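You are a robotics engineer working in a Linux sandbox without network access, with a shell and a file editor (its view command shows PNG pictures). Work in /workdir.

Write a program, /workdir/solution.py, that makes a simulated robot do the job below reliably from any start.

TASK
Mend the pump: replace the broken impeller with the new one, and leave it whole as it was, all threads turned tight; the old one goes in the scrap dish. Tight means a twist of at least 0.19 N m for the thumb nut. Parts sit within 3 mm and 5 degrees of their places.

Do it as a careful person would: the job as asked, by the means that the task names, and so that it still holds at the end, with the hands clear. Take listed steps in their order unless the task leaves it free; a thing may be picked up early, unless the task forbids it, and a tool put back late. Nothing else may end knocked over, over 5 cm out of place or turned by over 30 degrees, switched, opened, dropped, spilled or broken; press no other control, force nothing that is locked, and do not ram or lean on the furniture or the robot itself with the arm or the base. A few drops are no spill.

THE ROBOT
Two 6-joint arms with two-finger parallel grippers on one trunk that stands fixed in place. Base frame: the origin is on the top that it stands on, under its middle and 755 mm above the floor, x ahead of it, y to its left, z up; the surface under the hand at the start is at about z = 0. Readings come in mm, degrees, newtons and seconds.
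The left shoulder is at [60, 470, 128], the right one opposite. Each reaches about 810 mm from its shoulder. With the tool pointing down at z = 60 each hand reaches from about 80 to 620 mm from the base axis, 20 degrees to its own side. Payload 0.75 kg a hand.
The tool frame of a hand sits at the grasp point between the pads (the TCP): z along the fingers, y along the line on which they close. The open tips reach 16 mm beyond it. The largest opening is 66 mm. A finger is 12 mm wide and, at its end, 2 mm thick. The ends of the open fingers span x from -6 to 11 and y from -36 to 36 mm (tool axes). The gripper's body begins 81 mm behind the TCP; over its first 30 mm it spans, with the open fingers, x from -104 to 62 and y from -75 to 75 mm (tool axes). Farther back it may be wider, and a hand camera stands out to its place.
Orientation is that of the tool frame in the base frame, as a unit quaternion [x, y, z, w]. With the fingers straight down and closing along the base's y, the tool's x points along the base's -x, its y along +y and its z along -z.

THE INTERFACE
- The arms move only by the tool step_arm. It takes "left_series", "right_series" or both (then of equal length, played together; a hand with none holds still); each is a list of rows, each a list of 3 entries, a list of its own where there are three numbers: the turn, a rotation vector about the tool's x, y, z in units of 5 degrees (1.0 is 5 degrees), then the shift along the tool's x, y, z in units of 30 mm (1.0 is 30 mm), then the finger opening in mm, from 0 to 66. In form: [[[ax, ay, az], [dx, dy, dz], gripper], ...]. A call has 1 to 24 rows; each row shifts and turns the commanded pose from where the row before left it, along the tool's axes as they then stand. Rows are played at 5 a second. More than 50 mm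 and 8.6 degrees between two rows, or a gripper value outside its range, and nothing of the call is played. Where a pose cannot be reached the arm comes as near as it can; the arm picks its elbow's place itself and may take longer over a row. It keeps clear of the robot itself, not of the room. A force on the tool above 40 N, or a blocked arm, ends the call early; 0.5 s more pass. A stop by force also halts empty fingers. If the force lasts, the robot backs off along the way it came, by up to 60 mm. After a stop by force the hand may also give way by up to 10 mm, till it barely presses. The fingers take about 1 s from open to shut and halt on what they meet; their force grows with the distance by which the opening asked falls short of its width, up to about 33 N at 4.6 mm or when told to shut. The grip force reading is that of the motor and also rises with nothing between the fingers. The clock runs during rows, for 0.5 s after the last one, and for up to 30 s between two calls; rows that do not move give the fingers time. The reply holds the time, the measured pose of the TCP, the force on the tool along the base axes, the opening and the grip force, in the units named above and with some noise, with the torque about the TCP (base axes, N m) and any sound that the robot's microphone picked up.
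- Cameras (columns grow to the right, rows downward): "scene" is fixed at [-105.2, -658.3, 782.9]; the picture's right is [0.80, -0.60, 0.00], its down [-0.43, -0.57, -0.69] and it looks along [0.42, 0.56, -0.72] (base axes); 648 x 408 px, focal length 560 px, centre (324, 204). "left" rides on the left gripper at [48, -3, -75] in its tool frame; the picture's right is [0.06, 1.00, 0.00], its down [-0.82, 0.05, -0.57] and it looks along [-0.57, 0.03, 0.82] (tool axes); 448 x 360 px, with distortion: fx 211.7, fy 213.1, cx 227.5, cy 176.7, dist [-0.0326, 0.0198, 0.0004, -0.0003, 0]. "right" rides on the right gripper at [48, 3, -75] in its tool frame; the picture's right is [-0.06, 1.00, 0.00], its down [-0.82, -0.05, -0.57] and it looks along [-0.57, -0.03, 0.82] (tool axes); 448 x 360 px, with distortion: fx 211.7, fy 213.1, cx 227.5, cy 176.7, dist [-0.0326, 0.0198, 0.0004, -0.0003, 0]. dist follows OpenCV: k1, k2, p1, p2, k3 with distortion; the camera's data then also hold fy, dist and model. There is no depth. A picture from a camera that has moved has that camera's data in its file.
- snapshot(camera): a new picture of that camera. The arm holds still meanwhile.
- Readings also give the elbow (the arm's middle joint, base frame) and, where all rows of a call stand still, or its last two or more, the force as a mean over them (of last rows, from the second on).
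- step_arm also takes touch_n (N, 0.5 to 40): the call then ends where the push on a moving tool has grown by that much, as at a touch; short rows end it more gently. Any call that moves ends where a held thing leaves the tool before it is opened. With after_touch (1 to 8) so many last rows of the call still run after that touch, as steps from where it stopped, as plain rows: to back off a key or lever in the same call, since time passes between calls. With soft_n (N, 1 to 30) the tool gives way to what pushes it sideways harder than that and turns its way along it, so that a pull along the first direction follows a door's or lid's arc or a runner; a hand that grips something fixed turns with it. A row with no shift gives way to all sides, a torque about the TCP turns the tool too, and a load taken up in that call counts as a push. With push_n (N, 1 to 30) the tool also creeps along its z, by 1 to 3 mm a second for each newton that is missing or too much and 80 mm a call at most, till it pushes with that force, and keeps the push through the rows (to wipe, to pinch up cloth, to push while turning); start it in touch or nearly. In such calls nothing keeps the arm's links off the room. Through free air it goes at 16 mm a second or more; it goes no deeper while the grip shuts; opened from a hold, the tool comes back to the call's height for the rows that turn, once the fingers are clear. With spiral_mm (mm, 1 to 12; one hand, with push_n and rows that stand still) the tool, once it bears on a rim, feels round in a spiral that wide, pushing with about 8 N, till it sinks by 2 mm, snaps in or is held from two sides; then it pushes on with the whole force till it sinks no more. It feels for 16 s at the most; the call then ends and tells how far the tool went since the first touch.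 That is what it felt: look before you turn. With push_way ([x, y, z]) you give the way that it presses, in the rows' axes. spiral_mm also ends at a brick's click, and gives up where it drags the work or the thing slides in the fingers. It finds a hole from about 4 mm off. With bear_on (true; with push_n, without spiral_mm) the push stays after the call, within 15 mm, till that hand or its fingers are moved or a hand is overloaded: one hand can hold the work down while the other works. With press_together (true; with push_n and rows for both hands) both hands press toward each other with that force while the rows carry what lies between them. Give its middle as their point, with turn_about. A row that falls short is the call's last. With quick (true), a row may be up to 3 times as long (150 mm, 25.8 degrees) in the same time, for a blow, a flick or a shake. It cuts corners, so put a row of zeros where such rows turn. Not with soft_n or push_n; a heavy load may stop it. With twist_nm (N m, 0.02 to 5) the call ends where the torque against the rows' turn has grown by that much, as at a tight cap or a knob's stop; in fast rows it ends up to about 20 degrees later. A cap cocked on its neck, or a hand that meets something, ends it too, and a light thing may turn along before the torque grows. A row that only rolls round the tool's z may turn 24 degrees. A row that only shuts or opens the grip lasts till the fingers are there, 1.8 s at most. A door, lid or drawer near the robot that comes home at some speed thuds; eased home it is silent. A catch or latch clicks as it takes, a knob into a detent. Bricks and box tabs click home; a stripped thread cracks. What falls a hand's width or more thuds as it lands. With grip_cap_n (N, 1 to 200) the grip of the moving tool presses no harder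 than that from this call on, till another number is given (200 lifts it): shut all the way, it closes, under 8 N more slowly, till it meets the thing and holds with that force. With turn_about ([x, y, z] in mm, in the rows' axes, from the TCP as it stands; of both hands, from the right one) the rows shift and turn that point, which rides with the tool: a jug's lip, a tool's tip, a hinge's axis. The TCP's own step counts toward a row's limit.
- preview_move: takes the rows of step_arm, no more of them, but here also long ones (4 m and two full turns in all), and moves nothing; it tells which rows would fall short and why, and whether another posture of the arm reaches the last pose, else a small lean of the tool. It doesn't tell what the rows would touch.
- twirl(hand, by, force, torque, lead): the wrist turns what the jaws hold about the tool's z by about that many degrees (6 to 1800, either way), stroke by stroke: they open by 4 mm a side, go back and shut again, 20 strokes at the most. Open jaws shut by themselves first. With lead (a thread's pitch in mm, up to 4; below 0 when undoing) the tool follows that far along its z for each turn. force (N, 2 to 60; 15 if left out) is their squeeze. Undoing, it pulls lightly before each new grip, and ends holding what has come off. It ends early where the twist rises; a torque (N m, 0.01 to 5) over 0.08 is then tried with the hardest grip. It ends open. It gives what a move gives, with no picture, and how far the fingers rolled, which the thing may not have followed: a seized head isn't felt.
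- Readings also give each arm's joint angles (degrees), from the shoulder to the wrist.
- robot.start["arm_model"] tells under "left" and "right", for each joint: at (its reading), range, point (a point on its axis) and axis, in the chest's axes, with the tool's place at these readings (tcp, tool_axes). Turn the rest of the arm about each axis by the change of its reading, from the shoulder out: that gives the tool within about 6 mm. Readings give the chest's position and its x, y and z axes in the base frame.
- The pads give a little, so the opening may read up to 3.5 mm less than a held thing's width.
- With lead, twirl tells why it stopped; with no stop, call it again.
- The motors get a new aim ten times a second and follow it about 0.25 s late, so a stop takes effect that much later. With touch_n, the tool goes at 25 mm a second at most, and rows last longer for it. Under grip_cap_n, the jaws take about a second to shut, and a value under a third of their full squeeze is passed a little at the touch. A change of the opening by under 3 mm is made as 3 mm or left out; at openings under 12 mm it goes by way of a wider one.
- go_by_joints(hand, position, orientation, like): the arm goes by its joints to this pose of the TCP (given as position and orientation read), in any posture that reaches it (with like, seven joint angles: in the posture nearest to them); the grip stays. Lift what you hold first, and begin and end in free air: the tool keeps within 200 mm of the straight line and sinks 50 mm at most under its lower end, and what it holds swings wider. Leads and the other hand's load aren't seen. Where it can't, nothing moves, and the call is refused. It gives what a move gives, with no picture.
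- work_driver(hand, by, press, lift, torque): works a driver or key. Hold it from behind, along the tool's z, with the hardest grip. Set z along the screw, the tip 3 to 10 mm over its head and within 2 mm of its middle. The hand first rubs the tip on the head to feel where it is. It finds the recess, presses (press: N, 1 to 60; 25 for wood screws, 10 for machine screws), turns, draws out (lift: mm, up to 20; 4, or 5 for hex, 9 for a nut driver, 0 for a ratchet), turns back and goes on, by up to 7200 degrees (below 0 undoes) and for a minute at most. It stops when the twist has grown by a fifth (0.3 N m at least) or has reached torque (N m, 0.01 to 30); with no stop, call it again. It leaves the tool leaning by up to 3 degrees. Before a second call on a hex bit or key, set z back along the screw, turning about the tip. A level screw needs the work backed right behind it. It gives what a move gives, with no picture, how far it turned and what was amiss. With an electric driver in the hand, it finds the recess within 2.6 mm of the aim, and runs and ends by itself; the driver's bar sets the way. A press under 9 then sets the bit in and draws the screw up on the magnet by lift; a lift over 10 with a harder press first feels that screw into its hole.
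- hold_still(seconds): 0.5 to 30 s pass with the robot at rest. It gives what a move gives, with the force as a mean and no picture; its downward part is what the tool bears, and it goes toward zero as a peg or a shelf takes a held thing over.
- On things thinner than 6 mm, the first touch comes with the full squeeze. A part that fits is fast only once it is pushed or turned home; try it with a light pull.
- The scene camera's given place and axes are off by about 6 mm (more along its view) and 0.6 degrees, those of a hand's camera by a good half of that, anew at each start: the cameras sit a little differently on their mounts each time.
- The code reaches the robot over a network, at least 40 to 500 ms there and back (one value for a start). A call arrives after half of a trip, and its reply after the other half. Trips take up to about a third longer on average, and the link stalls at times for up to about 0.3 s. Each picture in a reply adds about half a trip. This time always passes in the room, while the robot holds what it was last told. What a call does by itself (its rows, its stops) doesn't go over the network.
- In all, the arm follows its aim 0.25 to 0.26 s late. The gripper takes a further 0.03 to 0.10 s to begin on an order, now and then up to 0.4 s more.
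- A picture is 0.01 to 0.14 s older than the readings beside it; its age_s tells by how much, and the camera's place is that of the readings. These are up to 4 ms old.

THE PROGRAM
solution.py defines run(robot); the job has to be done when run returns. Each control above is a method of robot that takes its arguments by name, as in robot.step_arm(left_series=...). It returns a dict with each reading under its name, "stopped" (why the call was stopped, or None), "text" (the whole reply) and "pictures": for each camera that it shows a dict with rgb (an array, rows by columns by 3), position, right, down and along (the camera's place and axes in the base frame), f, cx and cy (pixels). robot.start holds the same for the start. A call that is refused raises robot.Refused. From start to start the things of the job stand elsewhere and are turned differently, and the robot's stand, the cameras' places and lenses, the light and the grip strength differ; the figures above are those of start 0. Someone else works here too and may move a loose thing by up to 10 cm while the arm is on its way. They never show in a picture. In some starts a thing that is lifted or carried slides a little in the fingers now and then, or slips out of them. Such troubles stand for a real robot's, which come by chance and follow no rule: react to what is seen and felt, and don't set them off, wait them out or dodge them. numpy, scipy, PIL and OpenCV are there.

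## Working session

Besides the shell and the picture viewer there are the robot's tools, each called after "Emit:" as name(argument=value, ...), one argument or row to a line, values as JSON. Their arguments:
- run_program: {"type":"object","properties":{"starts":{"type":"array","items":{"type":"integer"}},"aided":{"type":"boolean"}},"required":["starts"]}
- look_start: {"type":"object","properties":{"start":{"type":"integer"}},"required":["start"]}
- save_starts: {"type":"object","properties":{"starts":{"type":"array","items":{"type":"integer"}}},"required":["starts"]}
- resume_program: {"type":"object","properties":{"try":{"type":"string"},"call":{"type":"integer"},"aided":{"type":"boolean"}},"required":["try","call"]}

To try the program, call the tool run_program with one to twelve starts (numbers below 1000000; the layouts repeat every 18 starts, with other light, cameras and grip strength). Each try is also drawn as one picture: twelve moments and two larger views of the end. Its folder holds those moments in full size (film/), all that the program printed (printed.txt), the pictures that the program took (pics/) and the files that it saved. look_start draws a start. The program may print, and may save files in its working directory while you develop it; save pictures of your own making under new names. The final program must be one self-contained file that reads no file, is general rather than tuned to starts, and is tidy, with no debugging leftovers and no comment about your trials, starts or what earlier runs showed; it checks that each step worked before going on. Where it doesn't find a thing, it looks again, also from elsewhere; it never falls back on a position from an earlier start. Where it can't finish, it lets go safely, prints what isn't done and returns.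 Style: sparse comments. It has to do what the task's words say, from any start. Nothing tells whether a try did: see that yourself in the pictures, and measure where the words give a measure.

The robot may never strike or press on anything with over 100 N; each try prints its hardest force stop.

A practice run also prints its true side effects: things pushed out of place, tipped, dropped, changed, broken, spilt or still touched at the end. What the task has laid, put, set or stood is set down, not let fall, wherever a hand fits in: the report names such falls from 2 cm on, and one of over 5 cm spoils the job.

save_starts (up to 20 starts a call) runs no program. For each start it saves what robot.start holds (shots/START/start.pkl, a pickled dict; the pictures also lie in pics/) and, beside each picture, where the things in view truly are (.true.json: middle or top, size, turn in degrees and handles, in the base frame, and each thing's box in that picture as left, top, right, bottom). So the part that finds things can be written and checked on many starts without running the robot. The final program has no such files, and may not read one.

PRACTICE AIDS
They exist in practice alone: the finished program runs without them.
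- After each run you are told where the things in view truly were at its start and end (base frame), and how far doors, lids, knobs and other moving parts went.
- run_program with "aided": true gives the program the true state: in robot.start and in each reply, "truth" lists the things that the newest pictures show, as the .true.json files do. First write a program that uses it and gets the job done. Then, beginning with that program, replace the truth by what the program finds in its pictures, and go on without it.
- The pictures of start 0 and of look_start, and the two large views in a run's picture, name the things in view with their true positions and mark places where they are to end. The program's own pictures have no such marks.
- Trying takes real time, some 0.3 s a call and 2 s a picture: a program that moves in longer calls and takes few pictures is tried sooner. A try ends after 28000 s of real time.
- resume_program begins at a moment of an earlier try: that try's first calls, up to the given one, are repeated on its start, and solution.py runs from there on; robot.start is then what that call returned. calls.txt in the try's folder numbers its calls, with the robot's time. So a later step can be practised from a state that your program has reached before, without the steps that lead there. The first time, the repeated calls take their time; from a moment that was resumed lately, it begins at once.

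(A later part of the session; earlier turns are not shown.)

```bash
cd /workdir/dev; sed -n 1,420p src/f_job.py
```

```text
RESTING, SURVEY_Z, PUMP_VIEW_Z = (280.0, 260.0), 220.0, 165.0
STROKE, BACK, THREAD, TIGHT, LEAN = 170.0, 315.0, 6.0, 0.28, 50.0
UPRIGHT, STEREO, LOOSE = (4, 4, 1, 0.2, 0.2, 4), (4, 4, 4, 0.2, 0.2, 4), (15, 15, 15, 4, 4, 5)
LEANS, ALOFT = (-50, -40, -30, -15, 0, 15, 28, 38), 180.0
NEARBY = np.mgrid[-11:12, -11:12, -2:9].reshape(3, -1).T
OFFSETS = [np.zeros(3)] * 2 + [polar(1.3, angle) for angle in (0, 180, 90, 270)]


def best(fits, least):
    return max((fit for fit in fits if fit.score > 0.5 and fit.count > least), key=lambda fit: fit.count, default=None)


def distance(A, B):
    return np.linalg.norm(A[:2, 3] - B[:2, 3])


def aloft(T):
    return shifted(T, UP * max(ALOFT - T[2, 3], 0))


def laying(part, held):
    """The most upright rest that a load can be brought to, how nearly, and the lean that does it."""
    ways = [(rest, abs(tilt(hand_pose(UP, 0, lean) @ held) - rest), lean) for rest in part.rests for lean in range(LEANS[0], LEANS[-1] + 1, 2)]
    return min(ways, key=lambda way: (way[1] > (25 if way[0] else part.steady), way))


def roomiest(room, near):
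    """The cell nearest to a pose among those that have room, or the most of it."""
    if room.max() < -20:
        raise Trouble("there is no room to put a part down")
    return CELLS[np.unravel_index((20 * np.minimum(room, 0) - cells_from(near)).argmax(), room.shape)]


class Job:
    def __init__(self, robot):
        self.right, self.left = Hand(robot, "right"), Hand(robot, "left")
        self.pump, self.dish = None, None
        self.fitted = [OLD, CAP, HOUSING, *NUTS]
        self.lying, self.holding = {}, False

    def steps(self):
        return ([("find the pump", self.prepare_right), ("find the new impeller", self.prepare_left)]
                + [("take a thumb nut off", partial(self.remove_nut, nut)) for nut in NUTS]
                + [("take the housing off", self.remove_housing), ("take the shaft cap off", self.remove_cap),
                   ("put the broken impeller in the scrap dish", self.scrap_impeller),
                   ("bring the new impeller within reach", self.relay_impeller),
                   ("fit the new impeller", self.fit_impeller), ("fit the shaft cap", self.fit_cap),
                   ("fit the housing", self.fit_housing)]
                + [("turn a thumb nut tight", partial(self.fit_nut, nut)) for nut in NUTS] + [("check the work", self.check_all)])

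    # Getting about

    def obstacles(self):
        """Places, radii and heights of what stands on the table."""
        things = [(pose[:2, 3], part.radius, pose[2, 3] + part.height) for part, pose in self.lying.items()]
        if self.pump is not None:
            things.append((self.pump[:2, 3], 70, PUMP_TOP if HOUSING in self.fitted else STUD_TOP))
        return things

    def known_solids(self, but):
        solids = placed(pump_solids(self.fitted), self.pump) + ([] if self.dish is None else placed(DISH, self.dish))
        return solids + [solid.moved(pose) for part, pose in self.lying.items() if part is not but for solid in part.solids]

    def relief(self, hand, but, place):
        """The heights on the map's cells; outside the strip that the work lies in, they are taken to rise steeply."""
        x, tray, eye = CELLS[..., 0], hand.floor[TRAY], UP * 1e5
        outside = np.maximum(x - max(hand.far_edge, place[0] + 25), min(140, place[0] - 25) - x)
        depth = cast(placed(self.known_solids(but), frame(-eye)), CELLS.reshape(-1, 3) - eye)[0].reshape(x.shape)
        return np.max([np.clip(1.4 * outside, 0, 200), 16 * (np.abs(tray) < 8), eye[2] * (1 - depth)], 0)

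    def look_around(self, hand, point, headings, relief, back=0.0):
        """Takes pictures from over or short of a point, as much higher as the turning hand needs."""
        hand.opening, views = 66, []
        for heading in headings:
            T = self.toward(hand, point - polar(back, heading), heading)
            lift = max(clash(T @ frame(R=rz(angle)), 66, relief + 12) for angle in range(0, 360, 20))
            self.travel(hand, self.toward(hand, T[:3, 3] + UP * lift, heading))
            views.append(hand.look())
        return views

    def travel(self, hand, T):
        """Goes to pose T, as low as the things on the way allow."""
        below = max(18.0, hand.held[2, 3] if hand.load else 0.0)
        beside = max(45.0, hand.load.radius if hand.load else 0.0) + 25

        def over(line):
            z = np.full(len(line), 45 + below)
            for place, radius, top in self.obstacles():
                near = np.linalg.norm(line[:, :2] - place, axis=1) < radius + beside
                z[near] = np.maximum(z[near], top + below + 16)
            z[[0, -1]] = np.maximum(z, line[:, 2])[[0, -1]]
            for i, j in combinations(range(len(z)), 2):
                z[i:j + 1] = np.maximum(z[i:j + 1], np.linspace(z[i], z[j], j - i + 1))
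            return z

        far = distance(T, hand.pose) > 100
        if hand.adrift:
            hand.reset()
        if hand.move(T, over=over) or np.abs(gap(T, hand.pose)).max() > 20:
            hand.adrift = True
            raise Trouble(f"the {hand.side} arm was stopped on its way")
        hand.adrift = far

    def around(self, hand, radius, swing, z, turn=0.0):
        """A pose at this reach and bearing from the shoulder, the bearing counted toward the other arm."""
        swing *= 1 if hand is self.right else -1
        return hand_pose(hand.shoulder * [1, 1, 0] + polar(radius, swing) + UP * z, swing + turn)

    def rest(self, hand):
        hand.opening = 66
        self.travel(hand, self.around(hand, RESTING[0], 0, RESTING[1]))

    def toward(self, hand, point, heading):
        """The pose over a point, drawn in toward the shoulder as far as the arm's reach needs."""
        heading = hand.swing(point) + np.clip(wrap(heading - hand.swing(point)), -STROKE + 2, STROKE - 2)
        for back in range(0, 300, 10):
            T = hand_pose(point - polar(back, hand.swing(point)), heading)
            if hand.reaches(T):
                return T
        raise Trouble("a place is out of reach")

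    # Finding things

    def survey(self, hand, places):
        views = []
        for place in places:
            self.travel(hand, self.around(hand, *place))
            views.append(hand.look())
        return views

    def match_pump(self, hand, view, guess, radius, turn, spread):
        """Fits the pump near a guess; a radius of 0 leaves out the search."""
        poses = [pose for score, pose in search([view], pump_marks(self.fitted), guess, radius, turn) if score > 0.4] if radius else [guess]
        return best((Fit([view], pump_solids(self.fitted), pose, spread, hand.load_solids(), reaches=(10, 7, 5, 3, 2, 2))
                     for pose in poses), 70)

    def match_part(self, hand, view, part, guess, radius, spread=UPRIGHT):
        fits = []
        for score, pose in search([view], part.marks, guess, radius, 180.0 if part is HOUSING else 0.0, 4):
            if score > 0.4:
                backdrop = view.backdrop(pose, part.radius)
                if part.period == 90:
                    disc = Fit([view], part.solids[:3], pose, spread, backdrop=backdrop)
                    pose = align_vanes(view, disc.pose)
                fits.append(Fit([view], part.solids, pose, spread, backdrop=backdrop, reaches=(5, 3, 2, 2)))
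        return best(fits, 1.5 * part.radius if part is HOUSING else 12)

    def calibrate(self, hand, views, pose, level, match, centre, stations):
        """Sights a thing from many sides, and starts anew if it is moved meanwhile."""
        hand.opening, hand.sightings = 66, []
        for offset, turn in stations * 3:
            swing = hand.swing(pose[:3, 3])
            self.travel(hand, self.toward(hand, pose[:3, 3] * [1, 1, 0] + rz(swing) @ offset, swing + turn))
            view = hand.look()
            views = views + [view]
            fit = match(view, pose, 40) or match(view, pose, 160)
            if fit is None:
                note(hand, "not sighted")  #D
                continue
            note(hand, "sighted", round(fit.count), round(fit.score, 2), gap(fit.pose @ frame(centre), pose @ frame(centre)))  #D
            if distance(fit.pose, pose) > (30 if len(hand.sightings) < 3 else 12):
                hand.sightings = []
            hand.sight(view, fit, centre)
            pose = hand.calibrate(fit.pose, level)
            if len(hand.sightings) >= len(stations):
                note(hand, "free", hand.errors, np.abs(hand.residual).max(), pose[:3, 3])  #D
                hand.fit_mount(views)
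                pose = hand.calibrate(pose, level)
                note(hand, "calibrated", hand.errors, gap(hand.mount, hand.stated_mount), np.abs(hand.residual).max(), pose[:3, 3])  #D
                hand.map_floor(views, pose)
                return pose
        raise Trouble("nothing could be sighted to measure the arm by")

    def seek(self, hand, views, match, name):
        """Looks for a thing in the views at hand, then from other places."""
        for places in ([], [(400, 25, 200), (400, 50, 200), (400, 70, 200)], [(250, 60, 200, 40), (480, 55, 200, 120), (330, 40, 200, -70)]):
            views = self.survey(hand, places) or views
            fit = best(filter(None, (match(view, frame(view.on_level([224, 110], 0))) for view in views)), 0)
            if fit:
                return fit.pose
        raise Trouble(f"the {name} can't be found")

    def prepare_right(self):
        hand = self.right
        if self.left.position[1] < 250:
            self.rest(self.left)
        views = self.survey(hand, [(200, -15, SURVEY_Z), (330, -15, SURVEY_Z), (200, 35, SURVEY_Z), (330, 25, SURVEY_Z), (340, 55, SURVEY_Z)])
        pose = self.seek(hand, views[-2:], lambda view, guess: self.match_pump(hand, view, guess, 300, 180, LOOSE), "pump")
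        self.pump = self.calibrate(
            hand, views, pose, 0.0, lambda view, guess, radius: self.match_pump(hand, view, guess, radius, 10 if radius < 100 else 180, LOOSE),
            (0, 0, 80), [((-20, 0, 220), 0), ((0, 0, 180), -70), ((-30, 0, 170), -150), ((0, -60, 170), -60), ((20, 0, 170), 0),
                         ((-40, 0, 165), 0), ((0, 60, 170), 60), ((0, 0, 180), 80), ((-50, 0, 170), 150), ((10, 0, 165), 165)])
        self.dish = self.find_dish(views)

    def prepare_left(self):
        hand = self.left
        self.rest(self.right)
        views = self.survey(hand, [(300, 0, SURVEY_Z), (300, 25, SURVEY_Z), (420, 72, SURVEY_Z), (370, 52, SURVEY_Z)])
        match = lambda view, guess, radius: self.match_part(hand, view, NEW, guess, radius, LOOSE)
        pose = self.seek(hand, views[-2:], lambda view, guess: match(view, shifted(guess, UP * TRAY_Z), 300), NEW.name)

        def match_turned(view, guess, radius):
            fit = match(view, guess, radius)
            if fit:
                turn = bearing(guess[:2, 0]) - bearing(fit.pose[:2, 0])
                fit = Fit([view], NEW.solids, fit.pose @ frame(R=rz(turn - wrap(turn, 90))), LOOSE, backdrop=TRAY, reaches=(3, 2))
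            return fit

        self.lying[NEW] = self.calibrate(
            hand, views, pose, TRAY_Z, match_turned, (0, 0, 10),
            [((0, 0, 150), 0), ((0, 0, 90), -90), ((0, 0, 70), -160), ((0, -50, 90), -30), ((20, 0, 65), 0),
             ((0, 60, 90), 20), ((0, 0, 70), 90), ((0, 0, 130), 160)])
        self.rest(hand)

    def find_dish(self, views):
        """The pose of the largest red patch, with x along its length."""
        red = largest_patch(ndimage.binary_opening(np.any([view.plan(RED, CELLS, 20) > 0.5 for view in views], 0), iterations=2))
        if red.sum() < 200:
            return None
        middle, (length, breadth), yaw = cv2.minAreaRect(CELLS[red][:, :2].astype(np.float32))
        return frame((*middle, 0), rz(yaw + 90 * (breadth > length)))

    def in_dish(self, pose):
        return self.dish is not None and distance(pose, self.dish) < 70

    def room(self, hand, part):
        """How much room each cell ahead of the shoulder leaves to the pump, the dish, the other parts and the bare table's edge."""
        size, reach = max(part.radius, 25), cells_from(frame(hand.shoulder))
        room = [hand.floor[TABLE] - 25 - size, cells_from(self.pump) - 195, reach - 235, 345 - reach, CELLS[..., 0] - 240]
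        room += [cells_from(pose) - (62 if HOUSING not in (part, other) else 125) for other, pose in self.lying.items() if other is not part]
        if self.dish is not None:
            room.append(cells_from(self.dish) - 110 - size)
        return np.min(room, 0)

    def free_place(self, part):
        return roomiest(self.room(self.right, part), self.pump)

    def tray_place(self):
        room = np.minimum(self.left.floor[TRAY] - 47, cells_from(self.pump) - 150)
        return roomiest(room, frame(self.right.shoulder)) + UP * TRAY_Z

    def view_pump(self, heading, aside=0.0):
        """Looks at the pump from above, and at the load with it."""
        hand = self.right
        z = PUMP_VIEW_Z + (30 if hand.load is HOUSING else 0)
        for attempt in range(6):
            point = self.pump[:3, 3] * [1, 1, 0] + rz(heading) @ (-15, aside, z + 15 * (attempt // 2))
            self.travel(hand, self.toward(hand, point, heading + 40 * (attempt // 2)))
            view = hand.look()
            level = frame(self.pump[:3, 3] * [1, 1, 0], rz(bearing(self.pump[:2, 0])))
            fit = self.match_pump(hand, view, level, 0, 0, UPRIGHT)
            if fit is None or fit.score < 0.65:
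                fit = best(filter(None, [fit, self.match_pump(hand, view, level, 150, 40, UPRIGHT)]), 0)
            if fit:
                note(hand, "pump", round(fit.count), round(fit.score, 2), gap(fit.pose @ frame(UP * 90), self.pump @ frame(UP * 90)))  #D
                moved, self.pump = distance(fit.pose, self.pump), fit.pose
                if moved < 25:
                    if hand.load:
                        hand.check_load(view, placed(pump_solids(self.fitted), self.pump))
                    return view
        raise Trouble("the pump can't be found")

    def seat(self, part):
        return frame(apply(self.pump, part.seat[:3, 3]), rz(bearing(self.pump[:2, 0])))

    def height_over_seat(self, view, part):
        """How high a part on its pin is above its seat, or None if it isn't there."""
        others = placed(pump_solids([other for other in self.fitted if other is not part]), self.pump)
        solids = [solid for solid in part.solids if solid.round or part is HOUSING]
        fit = best((Fit([view], solids, shifted(self.seat(part), UP * z), (0.05, 0.05, 5, 0.1, 0.1, 0.1), others, reaches=(4, 3, 2, 2))
                    for z in (0, 6)), 8)
        note(self.right, "over seat", part.name, *((round(fit.count), fit.score, gap(fit.pose, self.seat(part))[2]) if fit else ()))  #D
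        return fit and fit.pose[2, 3] - self.seat(part)[2, 3]

    def inspect(self, part, heading):
        """Measures how high a fitted part is above its seat; one that is gone is taken to lie nearby."""
        for turn in (0, 60, -120):
            aside = (rz(-heading - turn) @ self.pump[:3, :3] @ part.seat[:3, 3])[1]
            height = self.height_over_seat(self.view_pump(heading + turn, 0.7 * aside), part)
            if height is not None:
                return height
        self.fitted.remove(part)
        self.lying[part] = frame(self.seat(part)[:3, 3] * [1, 1, 0])
        raise Trouble(f"the {part.name} isn't on the pump")

    # Picking and placing

    def grip_heading(self, hand, part, pose, near=None):
        near = hand.swing(pose[:3, 3]) if near is None else near
        if part is HOUSING:
            return bearing(pose[:2, 0]) + 180 * (abs(wrap(bearing(self.pump[:2, 0]) - hand.swing(self.pump[:3, 3]))) > 150)
        return near + wrap(bearing(pose[:2, 0]) + part.phase - near, part.period) if part.period else near

    def grasp(self, hand, part, pose, heading):
        """Comes down over a part and shuts on it."""
        T = hand.grip_pose(part, pose, heading)
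        above = shifted(T, UP * (part.height + 24 - part.grip[1]))
        hand.opening = part.opening
        self.travel(hand, shifted(above, UP * 8))
        hand.move(above, pace=5)
        hand.settle(above, 1.5, 4.0)
        hand.move(T, pace=5)
        if hand.position[2] < T[2, 3] + 4:
            hand.settle(T, 0.7 if part in NUTS else 1.0)
            if (hand.take_flats if part in NUTS else hand.take)(part, pose):
                return
        hand.move(shifted(above, UP * 20), pace=8)
        raise Trouble(f"the {part.name} couldn't be gripped")

    def examine(self, hand, part, guess):
        """The pose in which a loose part lies near a guess, or None if it isn't there."""
        place, heading, known = guess[:3, 3], self.grip_heading(hand, part, guess), self.known_solids(part)
        relief, aside = self.relief(hand, part, place), 110 if wrap(heading - hand.swing(place)) < 0 else -110
        views = self.look_around(hand, place + UP * (part.height + 55), (heading + aside, heading), relief)
        views = [view.behind(known, place[2] + 8) for view in views]
        if part is HOUSING:
            fit = best(filter(None, (self.match_part(hand, view, part, guess, 30) for view in views)), 0)
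            if fit is None:
                return None
            pose = fit.pose
        else:
            match, near = search(views, part.marks, guess, 30, count=1)[0]
            places, attitudes = near[:3, 3] + NEARBY, part.attitudes(bearing(guess[:2, 0]))
            ranked = recognise(views, part, places, attitudes)
            note(hand, "recognised", part.name, match, gap(near, guess)[:2], rank(ranked), things(hand, (part.name[-3:],)))  #D
            score, pose = ranked[0]
            if match > 0.08 and score < 5 + max(other for other, at in ranked if not upright(at)):
                headings = bearing(pose[:2, 2]) + np.array([0, 180])
                views += [view.behind(known, place[2] + 8) for view in self.look_around(hand, near[:3, 3] + UP * 50, headings, relief, 50)]
                ranked = recognise(views, part, places, attitudes)
                note(hand, "recognised", rank(ranked))  #D
                score, pose = ranked[0]
            if match < 0.08 or score < 13:
                return None
        if not upright(pose):
            return pose
        fit = Fit(views, part.solids, pose, STEREO, backdrop=views[0].backdrop(pose, part.radius), reaches=(5, 3, 2, 2))
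        note(hand, "found", part.name, round(fit.count), round(fit.score, 2), gap(fit.pose, pose)[[0, 1, 2, 5]], fit.pose[:3, 3])  #D
        return fit.pose if fit.score > 0.5 else pose

    def sweep(self, hand, part):
        """Where a loose part may be: where it was last, then where its colour shows on the table or on the pump."""
        last, known = self.lying[part], self.known_solids(part)
        if upright(last):
            yield last
        for centre in (last[:3, 3] * [1, 1, 0], self.around(hand, 330, 15, 0)[:3, 3]):
            headings = hand.swing(centre) + np.array([-135, -45, 45, 135])
            views, found = self.look_around(hand, centre + UP * 200, headings, self.relief(hand, part, centre), 30), []
            for guess, radius in [(frame(centre), 290)] + [(frame(apply(self.pump, UP * z)), 60) for z in (FLANGE_Z, 76, 96)]:
                shown = [view.behind(known, guess[2, 3] + 8) for view in views]
                found += search(shown, part.marks, guess, radius, 180.0 if part is HOUSING else 0.0, 12)
            found = [(match - distance(pose, last) / 1000 - max(pose[0, 3] - hand.far_edge, 0) / 150, pose)
                     for match, pose in found if match > 0.12 and self.may_lie(hand, part, pose)]
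            found.sort(key=lambda entry: -entry[0])
            note(hand, "sweep", *[f"{match:.2f} {pose[:3, 3].round()}" for match, pose in found[:5]])  #D
            yield from (pose for _, pose in found[:4])

    def may_lie(self, hand, part, pose):
        taken = any(other is not part and distance(pose, at) < 15 for other, at in self.lying.items())
        return not taken and (hand.on_floor(pose) or self.in_dish(pose) or distance(pose, self.pump) < 110)

    def locate(self, hand, part):
        for guess in self.sweep(hand, part):
            pose = self.examine(hand, part, guess)
            if pose is not None and self.may_lie(hand, part, pose):
                self.lying[part] = pose
                return pose
        raise Trouble(f"the {part.name} can't be found")

    def clear_heading(self, hand, part, pose, relief):
        """A heading at which the hand has room to grip a standing part from above, or None."""
        for heading in self.grip_heading(hand, part, pose) + np.array([0, -90, 90, 180]):
            grips = [hand.grip_pose(part, pose, heading + roll) for roll in (range(-100, 101, 20) if part in NUTS else [0])]
            if part is HOUSING or max(clash(T, part.opening, relief) for T in grips) < 4 and hand.reaches(grips[len(grips) // 2]):
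                return heading
        return None

    def fetch(self, hand, part):
        """Takes a loose part up; one that has fallen over or is hemmed in is first set upright in the open."""
        for _ in range(8):
            if hand.load is part and upright(frame(R=DOWN) @ hand.held):
                return
            if hand.load:
                self.lay(hand)
            pose = self.locate(hand, part)
            relief = self.relief(hand, part, pose[:3, 3])
            heading = self.clear_heading(hand, part, pose, relief) if upright(pose) else None
            if heading is None:
                self.pinch(hand, part, pose, relief)
                self.lay(hand)
                continue
            self.grasp(hand, part, pose, heading)
            if part in NUTS:
                hand.centre(part)
            del self.lying[part]
            hand.rise(15, pace=5)
        raise Trouble(f"the {part.name} can't be set upright")

    def swoop(self, hand, T):
        """Goes to a leaning pose; the hand turns high above everything."""
        self.travel(hand, self.toward(hand, aloft(hand.pose)[:3, 3], hand.heading))
        self.travel(hand, aloft(T))
        hand.move(T, pace=15)

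    def plan_pinch(self, hand, part, pose, relief):
        """The tool's pose at a part's waist from which the part can be turned the farthest upright."""
        waist = apply(pose, UP * part.waist) + UP * max(8.5 - part.waist_height(pose), 0)
        slanted, plans = 20 < tilt(pose) < 160, []
        for turn, lean in product(range(0, 360, 180 if slanted else 90 if part.period == 90 else 15), LEANS):
            T = pinch_pose(waist, bearing(pose[:2, 2 if slanted else 0]) + turn, lean)
            depth = max(clash(T, part.span, relief), clash(drawn_back(T), 66, relief))
            if depth < 8 and hand.reaches(T, drawn_back(T), aloft(drawn_back(T))):
                rest, miss, _ = laying(part, inv(T) @ pose)
                strain = np.abs(hand.joints_for(T)[3:] - [0, 70, 0]).max()
                plans.append((12 * depth + rest + miss / 4 + abs(lean) / 20 + strain / 30, T))
        if not plans:
            raise Trouble(f"the {part.name} lies where the hand can't get at it")
        note(hand, "plans", len(plans), min(plan[0] for plan in plans))  #D
        return min(plans, key=lambda plan: plan[0])[1]
```

```bash
cd /workdir/dev; sed -n 421,840p src/f_job.py
```

```text
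    def pinch(self, hand, part, pose, relief):
        T, views = self.plan_pinch(hand, part, pose, relief), []
        note(hand, "pinch", part.name, tilt(pose), T[:3, 3], "axis", T[:3, 2], hand.joints_for(T))  #D
        hand.opening = 66
        self.swoop(hand, drawn_back(T))
        for aside in (-18, 18):
            hand.move(shifted(drawn_back(T), aside * T[:3, 1]), pace=8)
            views.append(hand.look())
        place = apply(pose, UP * part.waist) - UP * part.waist_height(pose)
        score, seen = recognise(views, part, place + 0.7 * (NEARBY - NEARBY.mean(0)), [pose[:3, :3]])[0]
        note(hand, "seen", score, gap(seen, pose)[:3])  #D
        if score > 8:
            T, pose = seen @ inv(pose) @ T, seen
        hand.opening = part.span
        for back, within in ((25, 2.0), (0, 1.0)):
            hand.move(T @ frame(-UP * back), pace=5)
            hand.settle(T @ frame(-UP * back), within, 1.5 * within)
        note(hand, "at", gap(hand.pose, T))  #D
        if hand.take(part, pose, NEW.width if part is OLD else None):
            del self.lying[part]
        hand.rise(20, pace=5)
        hand.move(aloft(hand.pose), pace=15)
        if not hand.load:
            raise Trouble(f"the {part.name} couldn't be gripped")

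    def lay(self, hand):
        """Sets the load down as upright as the wrist can turn it, where the hand has room to go on turning it."""
        part, plans = hand.load, []
        rest, miss, lean = laying(part, hand.held)
        room, relief = self.room(hand, part), ndimage.grey_dilation(self.relief(hand, part, self.pump[:3, 3]), 5)
        places = [roomiest(room, self.around(hand, 300, swing, 0)) for swing in range(-45, 50, 15)]
        for place, heading in product(places, range(0, 360, 20)):
            poses = [pinch_pose(place + UP * 9, heading, each) for each in ((lean, LEANS[0], LEANS[-1]) if rest else [lean])]
            poses += [drawn_back(T) for T in poses]
            if hand.reaches(*poses, *map(aloft, poses)):
                plans.append((12 * max(clash(T, 66, relief) for T in poses) + distance(poses[0], hand.pose) / 30, place, heading))
        if not plans:
            raise Trouble("there is no room to put a part down")
        cost, place, heading = min(plans, key=lambda plan: plan[0])
        note(hand, "lay", part.name, rest, miss, "lean", lean, "heading", heading, place, cost, len(plans))  #D
        T = hand_pose(np.zeros(3), heading, lean)
        T = shifted(T, place + UP * part.waist_height(T @ hand.held) - apply(T @ hand.held, UP * part.waist))
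        self.swoop(hand, shifted(T, UP * 20))
        hand.sink(T)
        self.lying[part] = frame(place)
        hand.release(part.span)
        hand.move(drawn_back(hand.pose), pace=8)
        hand.move(aloft(hand.pose), pace=15)

    def pose_for(self, hand, position, heading):
        """The tool's pose that has the load upright at this position."""
        turn = bearing((DOWN @ hand.held[:3, :3])[:2, 0])
        return frame(position, rz(heading + turn)) @ inv(hand.held)

    def set_down(self, hand, position, heading):
        part = hand.load
        self.travel(hand, self.pose_for(hand, position + UP * 45, heading))
        hand.check_load(hand.look(), [])
        height = hand.sink(self.pose_for(hand, position, heading))
        if height > 8:
            hand.rise(45)
            raise Trouble(f"something is in the way of the {part.name}")
        self.lying[part] = frame([*apply(hand.pose, hand.held[:3, 3])[:2], position[2]], rz(bearing((hand.pose @ hand.held)[:2, 0])))
        hand.release(part.opening)
        hand.rise(45)

    def park(self, part):
        self.fetch(self.right, part)
        place = self.free_place(part)
        note(self.right, "park", part.name, place)  #D
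        self.set_down(self.right, place, self.right.swing(place) - 20)

    def parting(self, by, pace):
        """Draws the load up; returns how far it has parted from the pump, or NaN if that isn't seen."""
        hand, part, start = self.right, self.right.load, self.right.pose
        solids = pump_solids([other for other in self.fitted if other is not part])
        hand.rise(by, pace)
        view, carried = hand.look(), hand.pose @ inv(start) @ self.pump
        fit = max((Fit([view], solids, pose, (3, 3, 6, 3, 3, 2), hand.load_solids(), reaches=(10, 7, 5, 3, 2, 2))
                   for pose in (self.pump, carried)), key=lambda fit: fit.count)
        note(hand, "parted", part.name, round(fit.count), fit.score, (inv(fit.pose @ part.seat) @ carried @ part.seat)[2, 3], tilt(fit.pose))  #D
        return (inv(fit.pose @ part.seat) @ carried @ part.seat)[2, 3] if fit.score > 0.3 else np.nan

    def lift_off(self, part, by, pace):
        """Draws the gripped part off the pump, and sees that the pump stays down."""
        hand, start = self.right, self.right.pose
        if not self.parting(by, pace) > 0.5 * by:
            hand.move(start, pace)
            raise Trouble(f"the {part.name} doesn't come off")
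        self.fitted.remove(part)

    # Taking apart

    def regrip(self, nut, back, height):
        """Lets the nut go, turns the wrist back by a whole number of flats and grips it again."""
        hand = self.right
        hand.release(34)
        hand.roll(hand.q[5] + back)
        pose = shifted(self.seat(nut), UP * height)
        hand.settle(hand.grip_pose(nut, pose, hand.heading), 1.0, 2.0, 4)
        if not hand.take_flats(nut, pose):
            raise Trouble("the thumb nut couldn't be gripped again")

    def grasp_fitted(self, part, heading):
        """Grips a part where it sits on the pump; returns how high above its seat that is."""
        hand = self.right
        hand.opening = 66
        height = self.inspect(part, heading)
        pose = shifted(self.seat(part), UP * (height if part in NUTS else 0.0))
        if part is OLD:
            pose = align_vanes(hand.look(), pose)
        self.grasp(hand, part, pose, heading if part is CAP else self.grip_heading(hand, part, pose, heading))
        return height

    def unscrews(self):
        """Tries a small turn: a nut that only rests on the end of its thread won't take it."""
        hand = self.right
        hand.roll(hand.q[5] - 5)
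        turns = hand.twist > -0.3
        note(hand, "probe", hand.twist)  #D
        hand.relax()
        return turns

    def remove_nut(self, nut):
        hand = self.right
        if nut in self.fitted:
            height = self.grasp_fitted(nut, hand.swing(self.seat(nut)[:3, 3]) - 10)
            height = 0.0 if height < 1 else height - 0.5
            while height < THREAD - 1.5 or self.unscrews():
                height += (hand.q[5] + STROKE) / 360
                hand.roll(-STROKE)
                if height > THREAD + 0.3:
                    break
                self.regrip(nut, BACK, height)
            self.lift_off(nut, 15, 3)
        self.park(nut)

    def remove_housing(self):
        if HOUSING in self.fitted:
            self.grasp_fitted(HOUSING, self.grip_heading(self.right, HOUSING, self.pump))
            self.lift_off(HOUSING, 25, 4)
            self.right.rise(35, pace=4)
        self.park(HOUSING)

    def leaning(self, pump, side, back):
        """The left tool's pose with its tips on the flange, or that far back from there."""
        R = rot(polar(LEAN, side + 90)) @ rz(side) @ DOWN
        return frame(apply(pump, UP * FLANGE_Z) + polar(39, side) + UP * 5 - R[:, 2] * (16 + back), R)

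    def holding_side(self, pump):
        hand = self.left
        for turn in (-25, 25, -32, 32, -40, 40, -15, 15, -50, 50):
            side = hand.swing(pump[:3, 3]) + 180 + turn
            clear = min(abs(wrap(bearing(pump[:2, 0]) + angle - side)) for angle in STUD_ANGLES) > 30
            if clear and hand.reaches(*(self.leaning(pump, side, back) for back in (-10, 150))):
                return side
        raise Trouble("the pump is out of the left hand's reach")

    def hold_pump(self):
        """Presses the flange down with the left fingertips; returns the side they come from."""
        hand, pump = self.left, self.pump
        hand.opening = 66
        for back, radius in ((170, 120), (110, 40)):
            side = self.holding_side(pump)
            self.travel(hand, shifted(self.leaning(pump, side, back), UP * 30))
            fit = self.match_pump(hand, hand.look(), pump, radius, 10, (10, 10, 10, 2, 2, 5))
            if fit is None:
                raise Trouble("the left hand doesn't see the pump")
            note(hand, "pump", round(fit.count), round(fit.score, 2), gap(fit.pose, pump), side)  #D
            pump = fit.pose
        hand.grip(0)
        self.holding = True
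        hand.move(shifted(self.leaning(pump, side, 70), UP * 15), pace=15)
        T = self.leaning(pump, side, 0)
        hand.move(shifted(T, UP * 12), pace=8)
        hand.settle(shifted(T, UP * 12), 2.0, 4.0)
        if abs(hand.sink(T)) > 10:
            raise Trouble("the left hand missed the flange")
        hand.move(shifted(hand.pose, -UP * 16), pace=3)
        note(hand, "pressed", gap(hand.pose, T))  #D
        return side

    def free_pump(self):
        hand = self.left
        hand.relax()
        hand.rise(15, pace=5)
        hand.move(shifted(hand.pose, UP * 40 - 110 * hand.pose[:3, 2]), pace=15)
        self.holding = False
        self.rest(hand)

    def remove_cap(self):
        if CAP in self.fitted:
            self.grasp_fitted(CAP, self.hold_pump() + 180)
            self.lift_off(CAP, 35, 2)
            self.right.rise(30)
            self.free_pump()
        self.park(CAP)

    def view_dish(self):
        hand = self.right
        for _ in range(6):
            if self.dish is None:
                self.dish = self.find_dish(self.survey(hand, [(230, 10, SURVEY_Z), (230, 55, SURVEY_Z), (350, 20, SURVEY_Z)]))
                continue
            point, views = self.dish[:3, 3] + UP * 190, []
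            for turn in (-90, 90)[::1 if hand.q[5] > 0 else -1]:
                self.travel(hand, self.toward(hand, point, hand.swing(point) + turn))
                views.append(hand.look())
            before, self.dish = self.dish, self.find_dish(views)
            note(hand, "dish", self.dish is not None and gap(self.dish, before)[:2])  #D
            if self.dish is not None and distance(self.dish, before) < 25:
                return self.dish[:3, 3]
        raise Trouble("the scrap dish can't be found")

    def check_scrap(self):
        hand = self.right
        hand.opening = 66
        self.view_dish()
        return distance(self.locate(hand, OLD), self.dish) < 35

    def scrap_impeller(self):
        hand = self.right
        if OLD in self.fitted:
            self.grasp_fitted(OLD, hand.swing(self.pump[:3, 3]))
            self.lift_off(OLD, 35, 4)
        self.fetch(hand, OLD)
        place = self.view_dish()
        self.set_down(hand, place + UP * DISH_Z, hand.swing(place))
        if not self.check_scrap():
            raise Trouble("the broken impeller isn't in the dish")

    # Putting together

    def relay_impeller(self):
        """The left hand moves the new impeller to the tray's corner that the right one reaches."""
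        hand = self.left
        place = self.tray_place()
        note(hand, "relay", place)  #D
        self.rest(self.right)
        self.fetch(hand, NEW)
        self.set_down(hand, place, self.right.swing(place) + 180)
        self.rest(hand)

    def engage(self, part, mouth, heading, went_on):
        """Lowers a part onto its pin, which its foot meets at the mouth's height, till it goes on."""
        hand = self.right
        if part in self.fitted:
            self.grasp_fitted(part, heading)
            self.lift_off(part, 25, 4)
            hand.rise(35, pace=4)
        self.fetch(hand, part)
        for offset in OFFSETS:
            self.view_pump(heading, 75 if part is HOUSING else 0)
            if part in NUTS and (abs(hand.held[0, 3]) > 1.5 or tilt(frame(R=DOWN) @ hand.held) > 4):
                break
            if part.period >= 90:
                turn = bearing(self.pump[:2, 0]) - bearing((DOWN @ hand.held[:3, :3])[:2, 0])
                heading += wrap(turn - heading, part.period)
            T = self.pose_for(hand, self.seat(part)[:3, 3] + UP * (mouth - part.seat[2, 3]) + offset, heading)
            self.travel(hand, shifted(T, UP * 15))
            above = hand.actual(hand.nodded(hand.joints_for(T), -4.0))
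            hand.move(above, pace=3)
            hand.settle(above, 0.45)
            hand.dip(T[2, 3] - (4.5 if part in NUTS else 7.5))
            note(hand, "dipped", part.name, offset[:2], gap(hand.pose, T)[:5])  #D
            if went_on(T[2, 3]):
                self.fitted.append(part)
                return
            hand.rise(12, pace=3)
        self.park(part)
        raise Trouble(f"the {part.name} doesn't go on")

    def slid_on(self, level):
        hand = self.right
        if hand.position[2] > level - 3:
            hand.push(8, spiral_mm=3)
            note(hand, "spiral", hand.position[2] - level, words(hand))  #D
        return hand.position[2] < level - 3

    def threaded(self, level):
        """Gives a nut its first turn, and tries it with a light pull."""
        hand = self.right
        hand.roll(STROKE, twist_nm=0.2)
        start = hand.pose
        hand.relax()
        caught = self.parting(6, 2) < 2.5
        note(hand, "started", start[2, 3] - level, caught)  #D
        if caught:
            hand.dip(start[2, 3])
        else:
            hand.roll(-STROKE)
        return caught

    def let_go_on_pump(self, part, opening):
        hand = self.right
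        hand.release(opening)
        hand.rise(40)
        hand.opening = 66
        return self.inspect(part, hand.heading)

    def slide_home(self, part, mouth, heading, opening):
        hand = self.right
        self.engage(part, mouth, heading, self.slid_on)
        hand.sink(self.pose_for(hand, self.seat(part)[:3, 3], hand.heading))
        if self.let_go_on_pump(part, opening) > 2.8:
            raise Trouble(f"the {part.name} isn't down on its seat")

    def square_heading(self):
        swing = self.right.swing(self.pump[:3, 3])
        return swing + wrap(bearing(self.pump[:2, 0]) - swing, 180)

    def fit_impeller(self):
        self.slide_home(NEW, SHAFT_TOP, self.square_heading(), 48)

    def fit_cap(self):
        hand = self.right
        if CAP not in self.fitted:
            hand.snapped = False
            self.engage(CAP, SHAFT_TOP, self.square_heading(), self.slid_on)
            for force in (10, 16, 22):
                if not hand.snapped:
                    hand.push(force)
                note(hand, "pushed", force, gap(hand.pose @ hand.held, self.seat(CAP))[:3], hand.snapped)  #D
            if self.let_go_on_pump(CAP, CAP.opening) < 1.5 and hand.snapped:
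                return
        self.press_cap()

    def press_cap(self):
        """Presses the cap home with the shut fingertips."""
        hand = self.right
        hand.opening = 66
        top = self.inspect(CAP, self.square_heading()) + CAP.height
        T = hand_pose(self.seat(CAP)[:3, 3] + polar(3.5, hand.heading) + UP * (top + 17), hand.heading)
        hand.grip(0)
        self.travel(hand, shifted(T, UP * 12))
        hand.settle(shifted(T, UP * 6), 1.0, 3.0)
        hand.sink(T)
        hand.push(28)
        if self.let_go_on_pump(CAP, 0) > 1.5:
            raise Trouble("the shaft cap isn't home")

    def fit_housing(self):
        self.slide_home(HOUSING, STUD_TOP - 2, self.grip_heading(self.right, HOUSING, self.pump), HOUSING.opening)

    def fit_nut(self, nut):
        hand = self.right
        if nut not in self.fitted:
            self.engage(nut, STUD_TOP, hand.swing(self.seat(nut)[:3, 3]) + STROKE - 3, self.threaded)
            hand.release(34)
            hand.rise(40)
        hand.opening = 66
        heading = hand.heading + BACK * (hand.q[5] > 140)
        height = self.inspect(nut, heading)
        self.grasp(hand, nut, shifted(self.seat(nut), UP * height), heading)
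        idle = []
        for _ in range(9):
            turn = (STROKE - hand.q[5]) / 360
            if hand.roll(STROKE, 23.5 if height - turn > 0.7 else 8.0, twist_nm=0.1):
                break
            idle.append(hand.twist)
            height = max(height - turn, 0.0)
            self.regrip(nut, -BACK, height)
        note(hand, "down", height, hand.q[5], np.array(idle))  #D
        tight = self.tighten(nut, np.clip(np.median(idle or [0.05]), 0.02, 0.2) + TIGHT)
        if self.let_go_on_pump(nut, 34) > 1.0 or not tight:
            raise Trouble("the thumb nut isn't tight")

    def tighten(self, nut, goal):
        """Turns on in small steps till the wrist's twist is at the goal twice running, or stays just short of it."""
        hand = self.right
        if hand.q[5] > 110:
            self.regrip(nut, -90, 0.0)
        twists = np.zeros(1)
        while len(twists) < 24 and twists[-2:].min() < goal and (twists > goal - 0.05).sum() < 5:
            hand.roll(hand.aim[5] + (2.5 if twists[-1] < goal - 0.05 else 1.0))
            twists = np.append(twists, hand.twist)
        note(hand, "twists", goal, twists[1:])  #D
        return (twists > goal - 0.05).sum() > 1

    # Ending

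    def check_all(self):
        hand = self.right
        hand.opening = 66
        for nut in NUTS:
            if nut not in self.fitted or self.inspect(nut, hand.swing(self.pump[:3, 3])) > 1.2:
                self.fit_nut(nut)
        if OLD not in self.lying or not self.check_scrap():
            self.scrap_impeller()

    def recover(self):
        """Brings the hands into free air, and notes where a lost part was last."""
        for hand in (self.right, self.left):
            if hand.lost and hand.lost not in self.fitted and distance(hand.pose, self.seat(hand.lost)) < 8:
                self.fitted.append(hand.lost)
            elif hand.lost and hand.lost not in self.fitted:
                self.lying[hand.lost] = frame(hand.position * [1, 1, 0], rz(bearing((hand.pose @ hand.held)[:2, 0])))
                note(hand, "LOST", hand.position, things(hand, scene=True))  #D
            hand.lost = None
            if hand is self.left and self.holding:
                self.free_pump()
            elif hand.position[2] < PUMP_VIEW_Z - 10:
                hand.relax()
                if hand.load is None or hand.load in self.fitted:
                    hand.release(max(hand.width + 8, 34))
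                hand.rise(45, pace=5)

    def withdraw(self):
        for hand in (self.right, self.left):
            if hand.load:
                self.lay(hand)
            self.rest(hand)
```

```bash
cd /workdir; ls runs; ls runs/*022* | head -40; cat dev/ed.py dev/lib.py
```

```text
002_start1
003_start7
004_start0
004_start7
005_start7
006_start7
007_start7
008_start7
009_start0
009_start2
009_start3
009_start7
010_start7
011_start7
012_start7
013_start7
014_start0
014_start2
014_start3
014_start7
015_start0
015_start1
015_start2
015_start7
016_start0
016_start1
016_start2
016_start7
017_start7
018_start0
018_start1
018_start2
018_start5
018_start7
018_start8
019_start0
020_start10
020_start11
020_start3
020_start4
020_start6
020_start9
021_start11
022_start10
022_start12
022_start13
022_start14
022_start3
022_start4
022_start6
022_start9
runs/022_start10:
0.ck
1.ck
2.ck
3.ck
calls.txt
film
film.png
log.txt
pics
printed.txt
rec.pkl
solution.py

runs/022_start12:
0.ck
1.ck
2.ck
calls.txt
film
film.png
log.txt
pics
printed.txt
rec.pkl
solution.py

runs/022_start13:
0.ck
calls.txt
film
film.png
log.txt
pics
printed.txt
rec.pkl
solution.py

runs/022_start14:
0.ck
def sub(f,*pairs):
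    s=open('/workdir/dev/src/'+f).read()
    for a,b in zip(pairs[::2],pairs[1::2]):
        assert s.count(a)==1,(s.count(a),a)
        s=s.replace(a,b)
    open('/workdir/dev/src/'+f,'w').write(s)
def method(f,name,new):
    s=open('/workdir/dev/src/'+f).read(); a=s.index('    def '+name+'(')
    ends=[e for e in (s.find('\n\n    def ',a),s.find('\n\n    # ',a),s.find('\n\n    @',a),s.find('\n\n\n',a)) if e>0]
    b=min(ends)+1 if ends else len(s)
    if not new: b+=1
    open('/workdir/dev/src/'+f,'w').write(s[:a]+new+s[b:])
import glob,pickle,sys,os
for f in sorted(glob.glob('/workdir/dev/src/[a-y]_*.py')): exec(compile(open(f).read(),f,'exec'))
from PIL import Image
np.set_printoptions(precision=2, suppress=True, linewidth=200)
class Fake:
    def __init__(s,start): s.start=start
def rec(run): return pickle.load(open(glob.glob(f'/workdir/runs/{run}*/rec.pkl')[0],'rb'))
def viewat(h,L,i):
    j=i
    while h.side+'_position' not in L[j][2]: j-=1
    h.read(L[j][2]); h.robot.snapshot=lambda camera: L[i][2]
    return h.look()
def up(v,scale=3,gamma=1.0): return cv2.resize((255*(v.rgb/255)**gamma).astype(np.uint8),None,fx=scale,fy=scale,interpolation=cv2.INTER_CUBIC)
def dots(im,u,scale=3,col=(0,255,0)):
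    for x,y in (np.asarray(u).reshape(-1,2)+0.5)*scale-0.5:
        if abs(x)<1e4 and abs(y)<1e4: cv2.circle(im,(int(round(x)),int(round(y))),1,col,-1)
    return im
def showfit(f,v,scale=3,im=None):
    im=up(v,scale) if im is None else im; k=0
    for view,P,n,found,w in f.marks:
        g=f.good[k:k+len(P)]>.3; k+=len(P)
        if view is v:
            u=v.project(apply(f.pose,P)); dots(im,u[g],scale); dots(im,u[~g],scale,(255,0,255))
    return im
def showmodel(v,solids,scale=3,im=None,col=(0,255,0)):
    im=up(v,scale) if im is None else im
    S=placed(solids,inv(v.pose))
    for s in S:
        s2=Solid(s.size,s.low,s.high,s.colour,'tbs',s.at); P,_=s2.outline(3/212,"tbs")
        P=P[cast(S,P/P[:,2:])[0]>P[:,2]-.5]; dots(im,v.pixels(P),scale,col)
    return im
def crop(im,u,r,scale=3):
    x,y=(np.array(u)*scale).astype(int); r=int(r*scale); p=np.pad(im,((r,r),(r,r),(0,0)))
    x=np.clip(x,0,im.shape[1]);y=np.clip(y,0,im.shape[0])
    return p[y:y+2*r,x:x+2*r].copy()
def label(im,t): return cv2.putText(np.ascontiguousarray(im),str(t),(3,14),0,0.45,(0,255,255),1)
def save(ims,f='a',cols=2):
    if not isinstance(ims,list): ims=[ims]
    h=max(i.shape[0] for i in ims);w=max(i.shape[1] for i in ims);cols=min(cols,len(ims))
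    W=np.zeros((h*((len(ims)+cols-1)//cols),w*cols,3),np.uint8)
    for k,i in enumerate(ims): W[(k//cols)*h:(k//cols)*h+i.shape[0],(k%cols)*w:(k%cols)*w+i.shape[1]]=i
    Image.fromarray(W).save(f'/workdir/pics/{f}.png')
def ck(path):
    n,ds,more=pickle.load(open('/workdir/runs/'+path+'.ck','rb')); hs=[]
    for d in ds:
        h=Hand.__new__(Hand); h.__dict__.update(d); h.robot=Fake(None); hs.append(h)
    return hs,more
def snaps(L): return [i for i,x in enumerate(L) if x[0]=='snapshot']
def circle(vs,Ps,r,z,cin,cout,c=(0,0),reach=3,sel=None,fixz=False):
    """fit radius and height of a circle edge; sel(view,normal3d,eye)->mask"""
    for it in range(4):
        F=[]
        for v,P in zip(vs,Ps):
            a=np.linspace(0,2*np.pi,90,endpoint=False); n3=np.c_[np.cos(a),np.sin(a),0*a]; X=n3*r+[*c,z]
            u=v.project(apply(P,X)); nn=unit(v.project(apply(P,X+.1*n3))-u); t=unit(np.roll(u,1,0)-np.roll(u,-1,0)); n=t[:,::-1]*[1,-1]; n*=np.sign((n*nn).sum(1))[:,None]
            eye=apply(inv(P),v.pose[:3,3]); facing=((eye-X)*n3).sum(1)>0
            f,w=v.find_edges(u,n,np.full(90,cin),np.full(90,cout),reach if it<2 else 2)
            w=w*v.shows(u)*({None:1,'near':facing,'far':~facing}[sel]); F.append((v,P,n3,n,f,w))
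        res=lambda x: np.concatenate([((v.project(apply(P,n3*x[0]+[*c,x[1]]))-f)*n).sum(1)*w for v,P,n3,n,f,w in F]+[[(x[1]-z)*(100 if fixz else 0)]])
        s=least_squares(res,[r,z],loss='cauchy',f_scale=.4); r,z=s.x
    return np.round([r,z,np.abs(s.fun[s.fun!=0]).mean(),sum(f[5].sum() for f in F)],2)
exec(compile(open('/workdir/dev/rec.py').read().replace('def rec','def rec_'),'rec.py','exec'))
def note(*a): pass
def job(path): return back(Fake(None),path)
def job(path):
    J=back(Fake(None),path)
    for h in (J.right,J.left):
        if not hasattr(h,'far_edge'): h.far_edge=440
    return J
```

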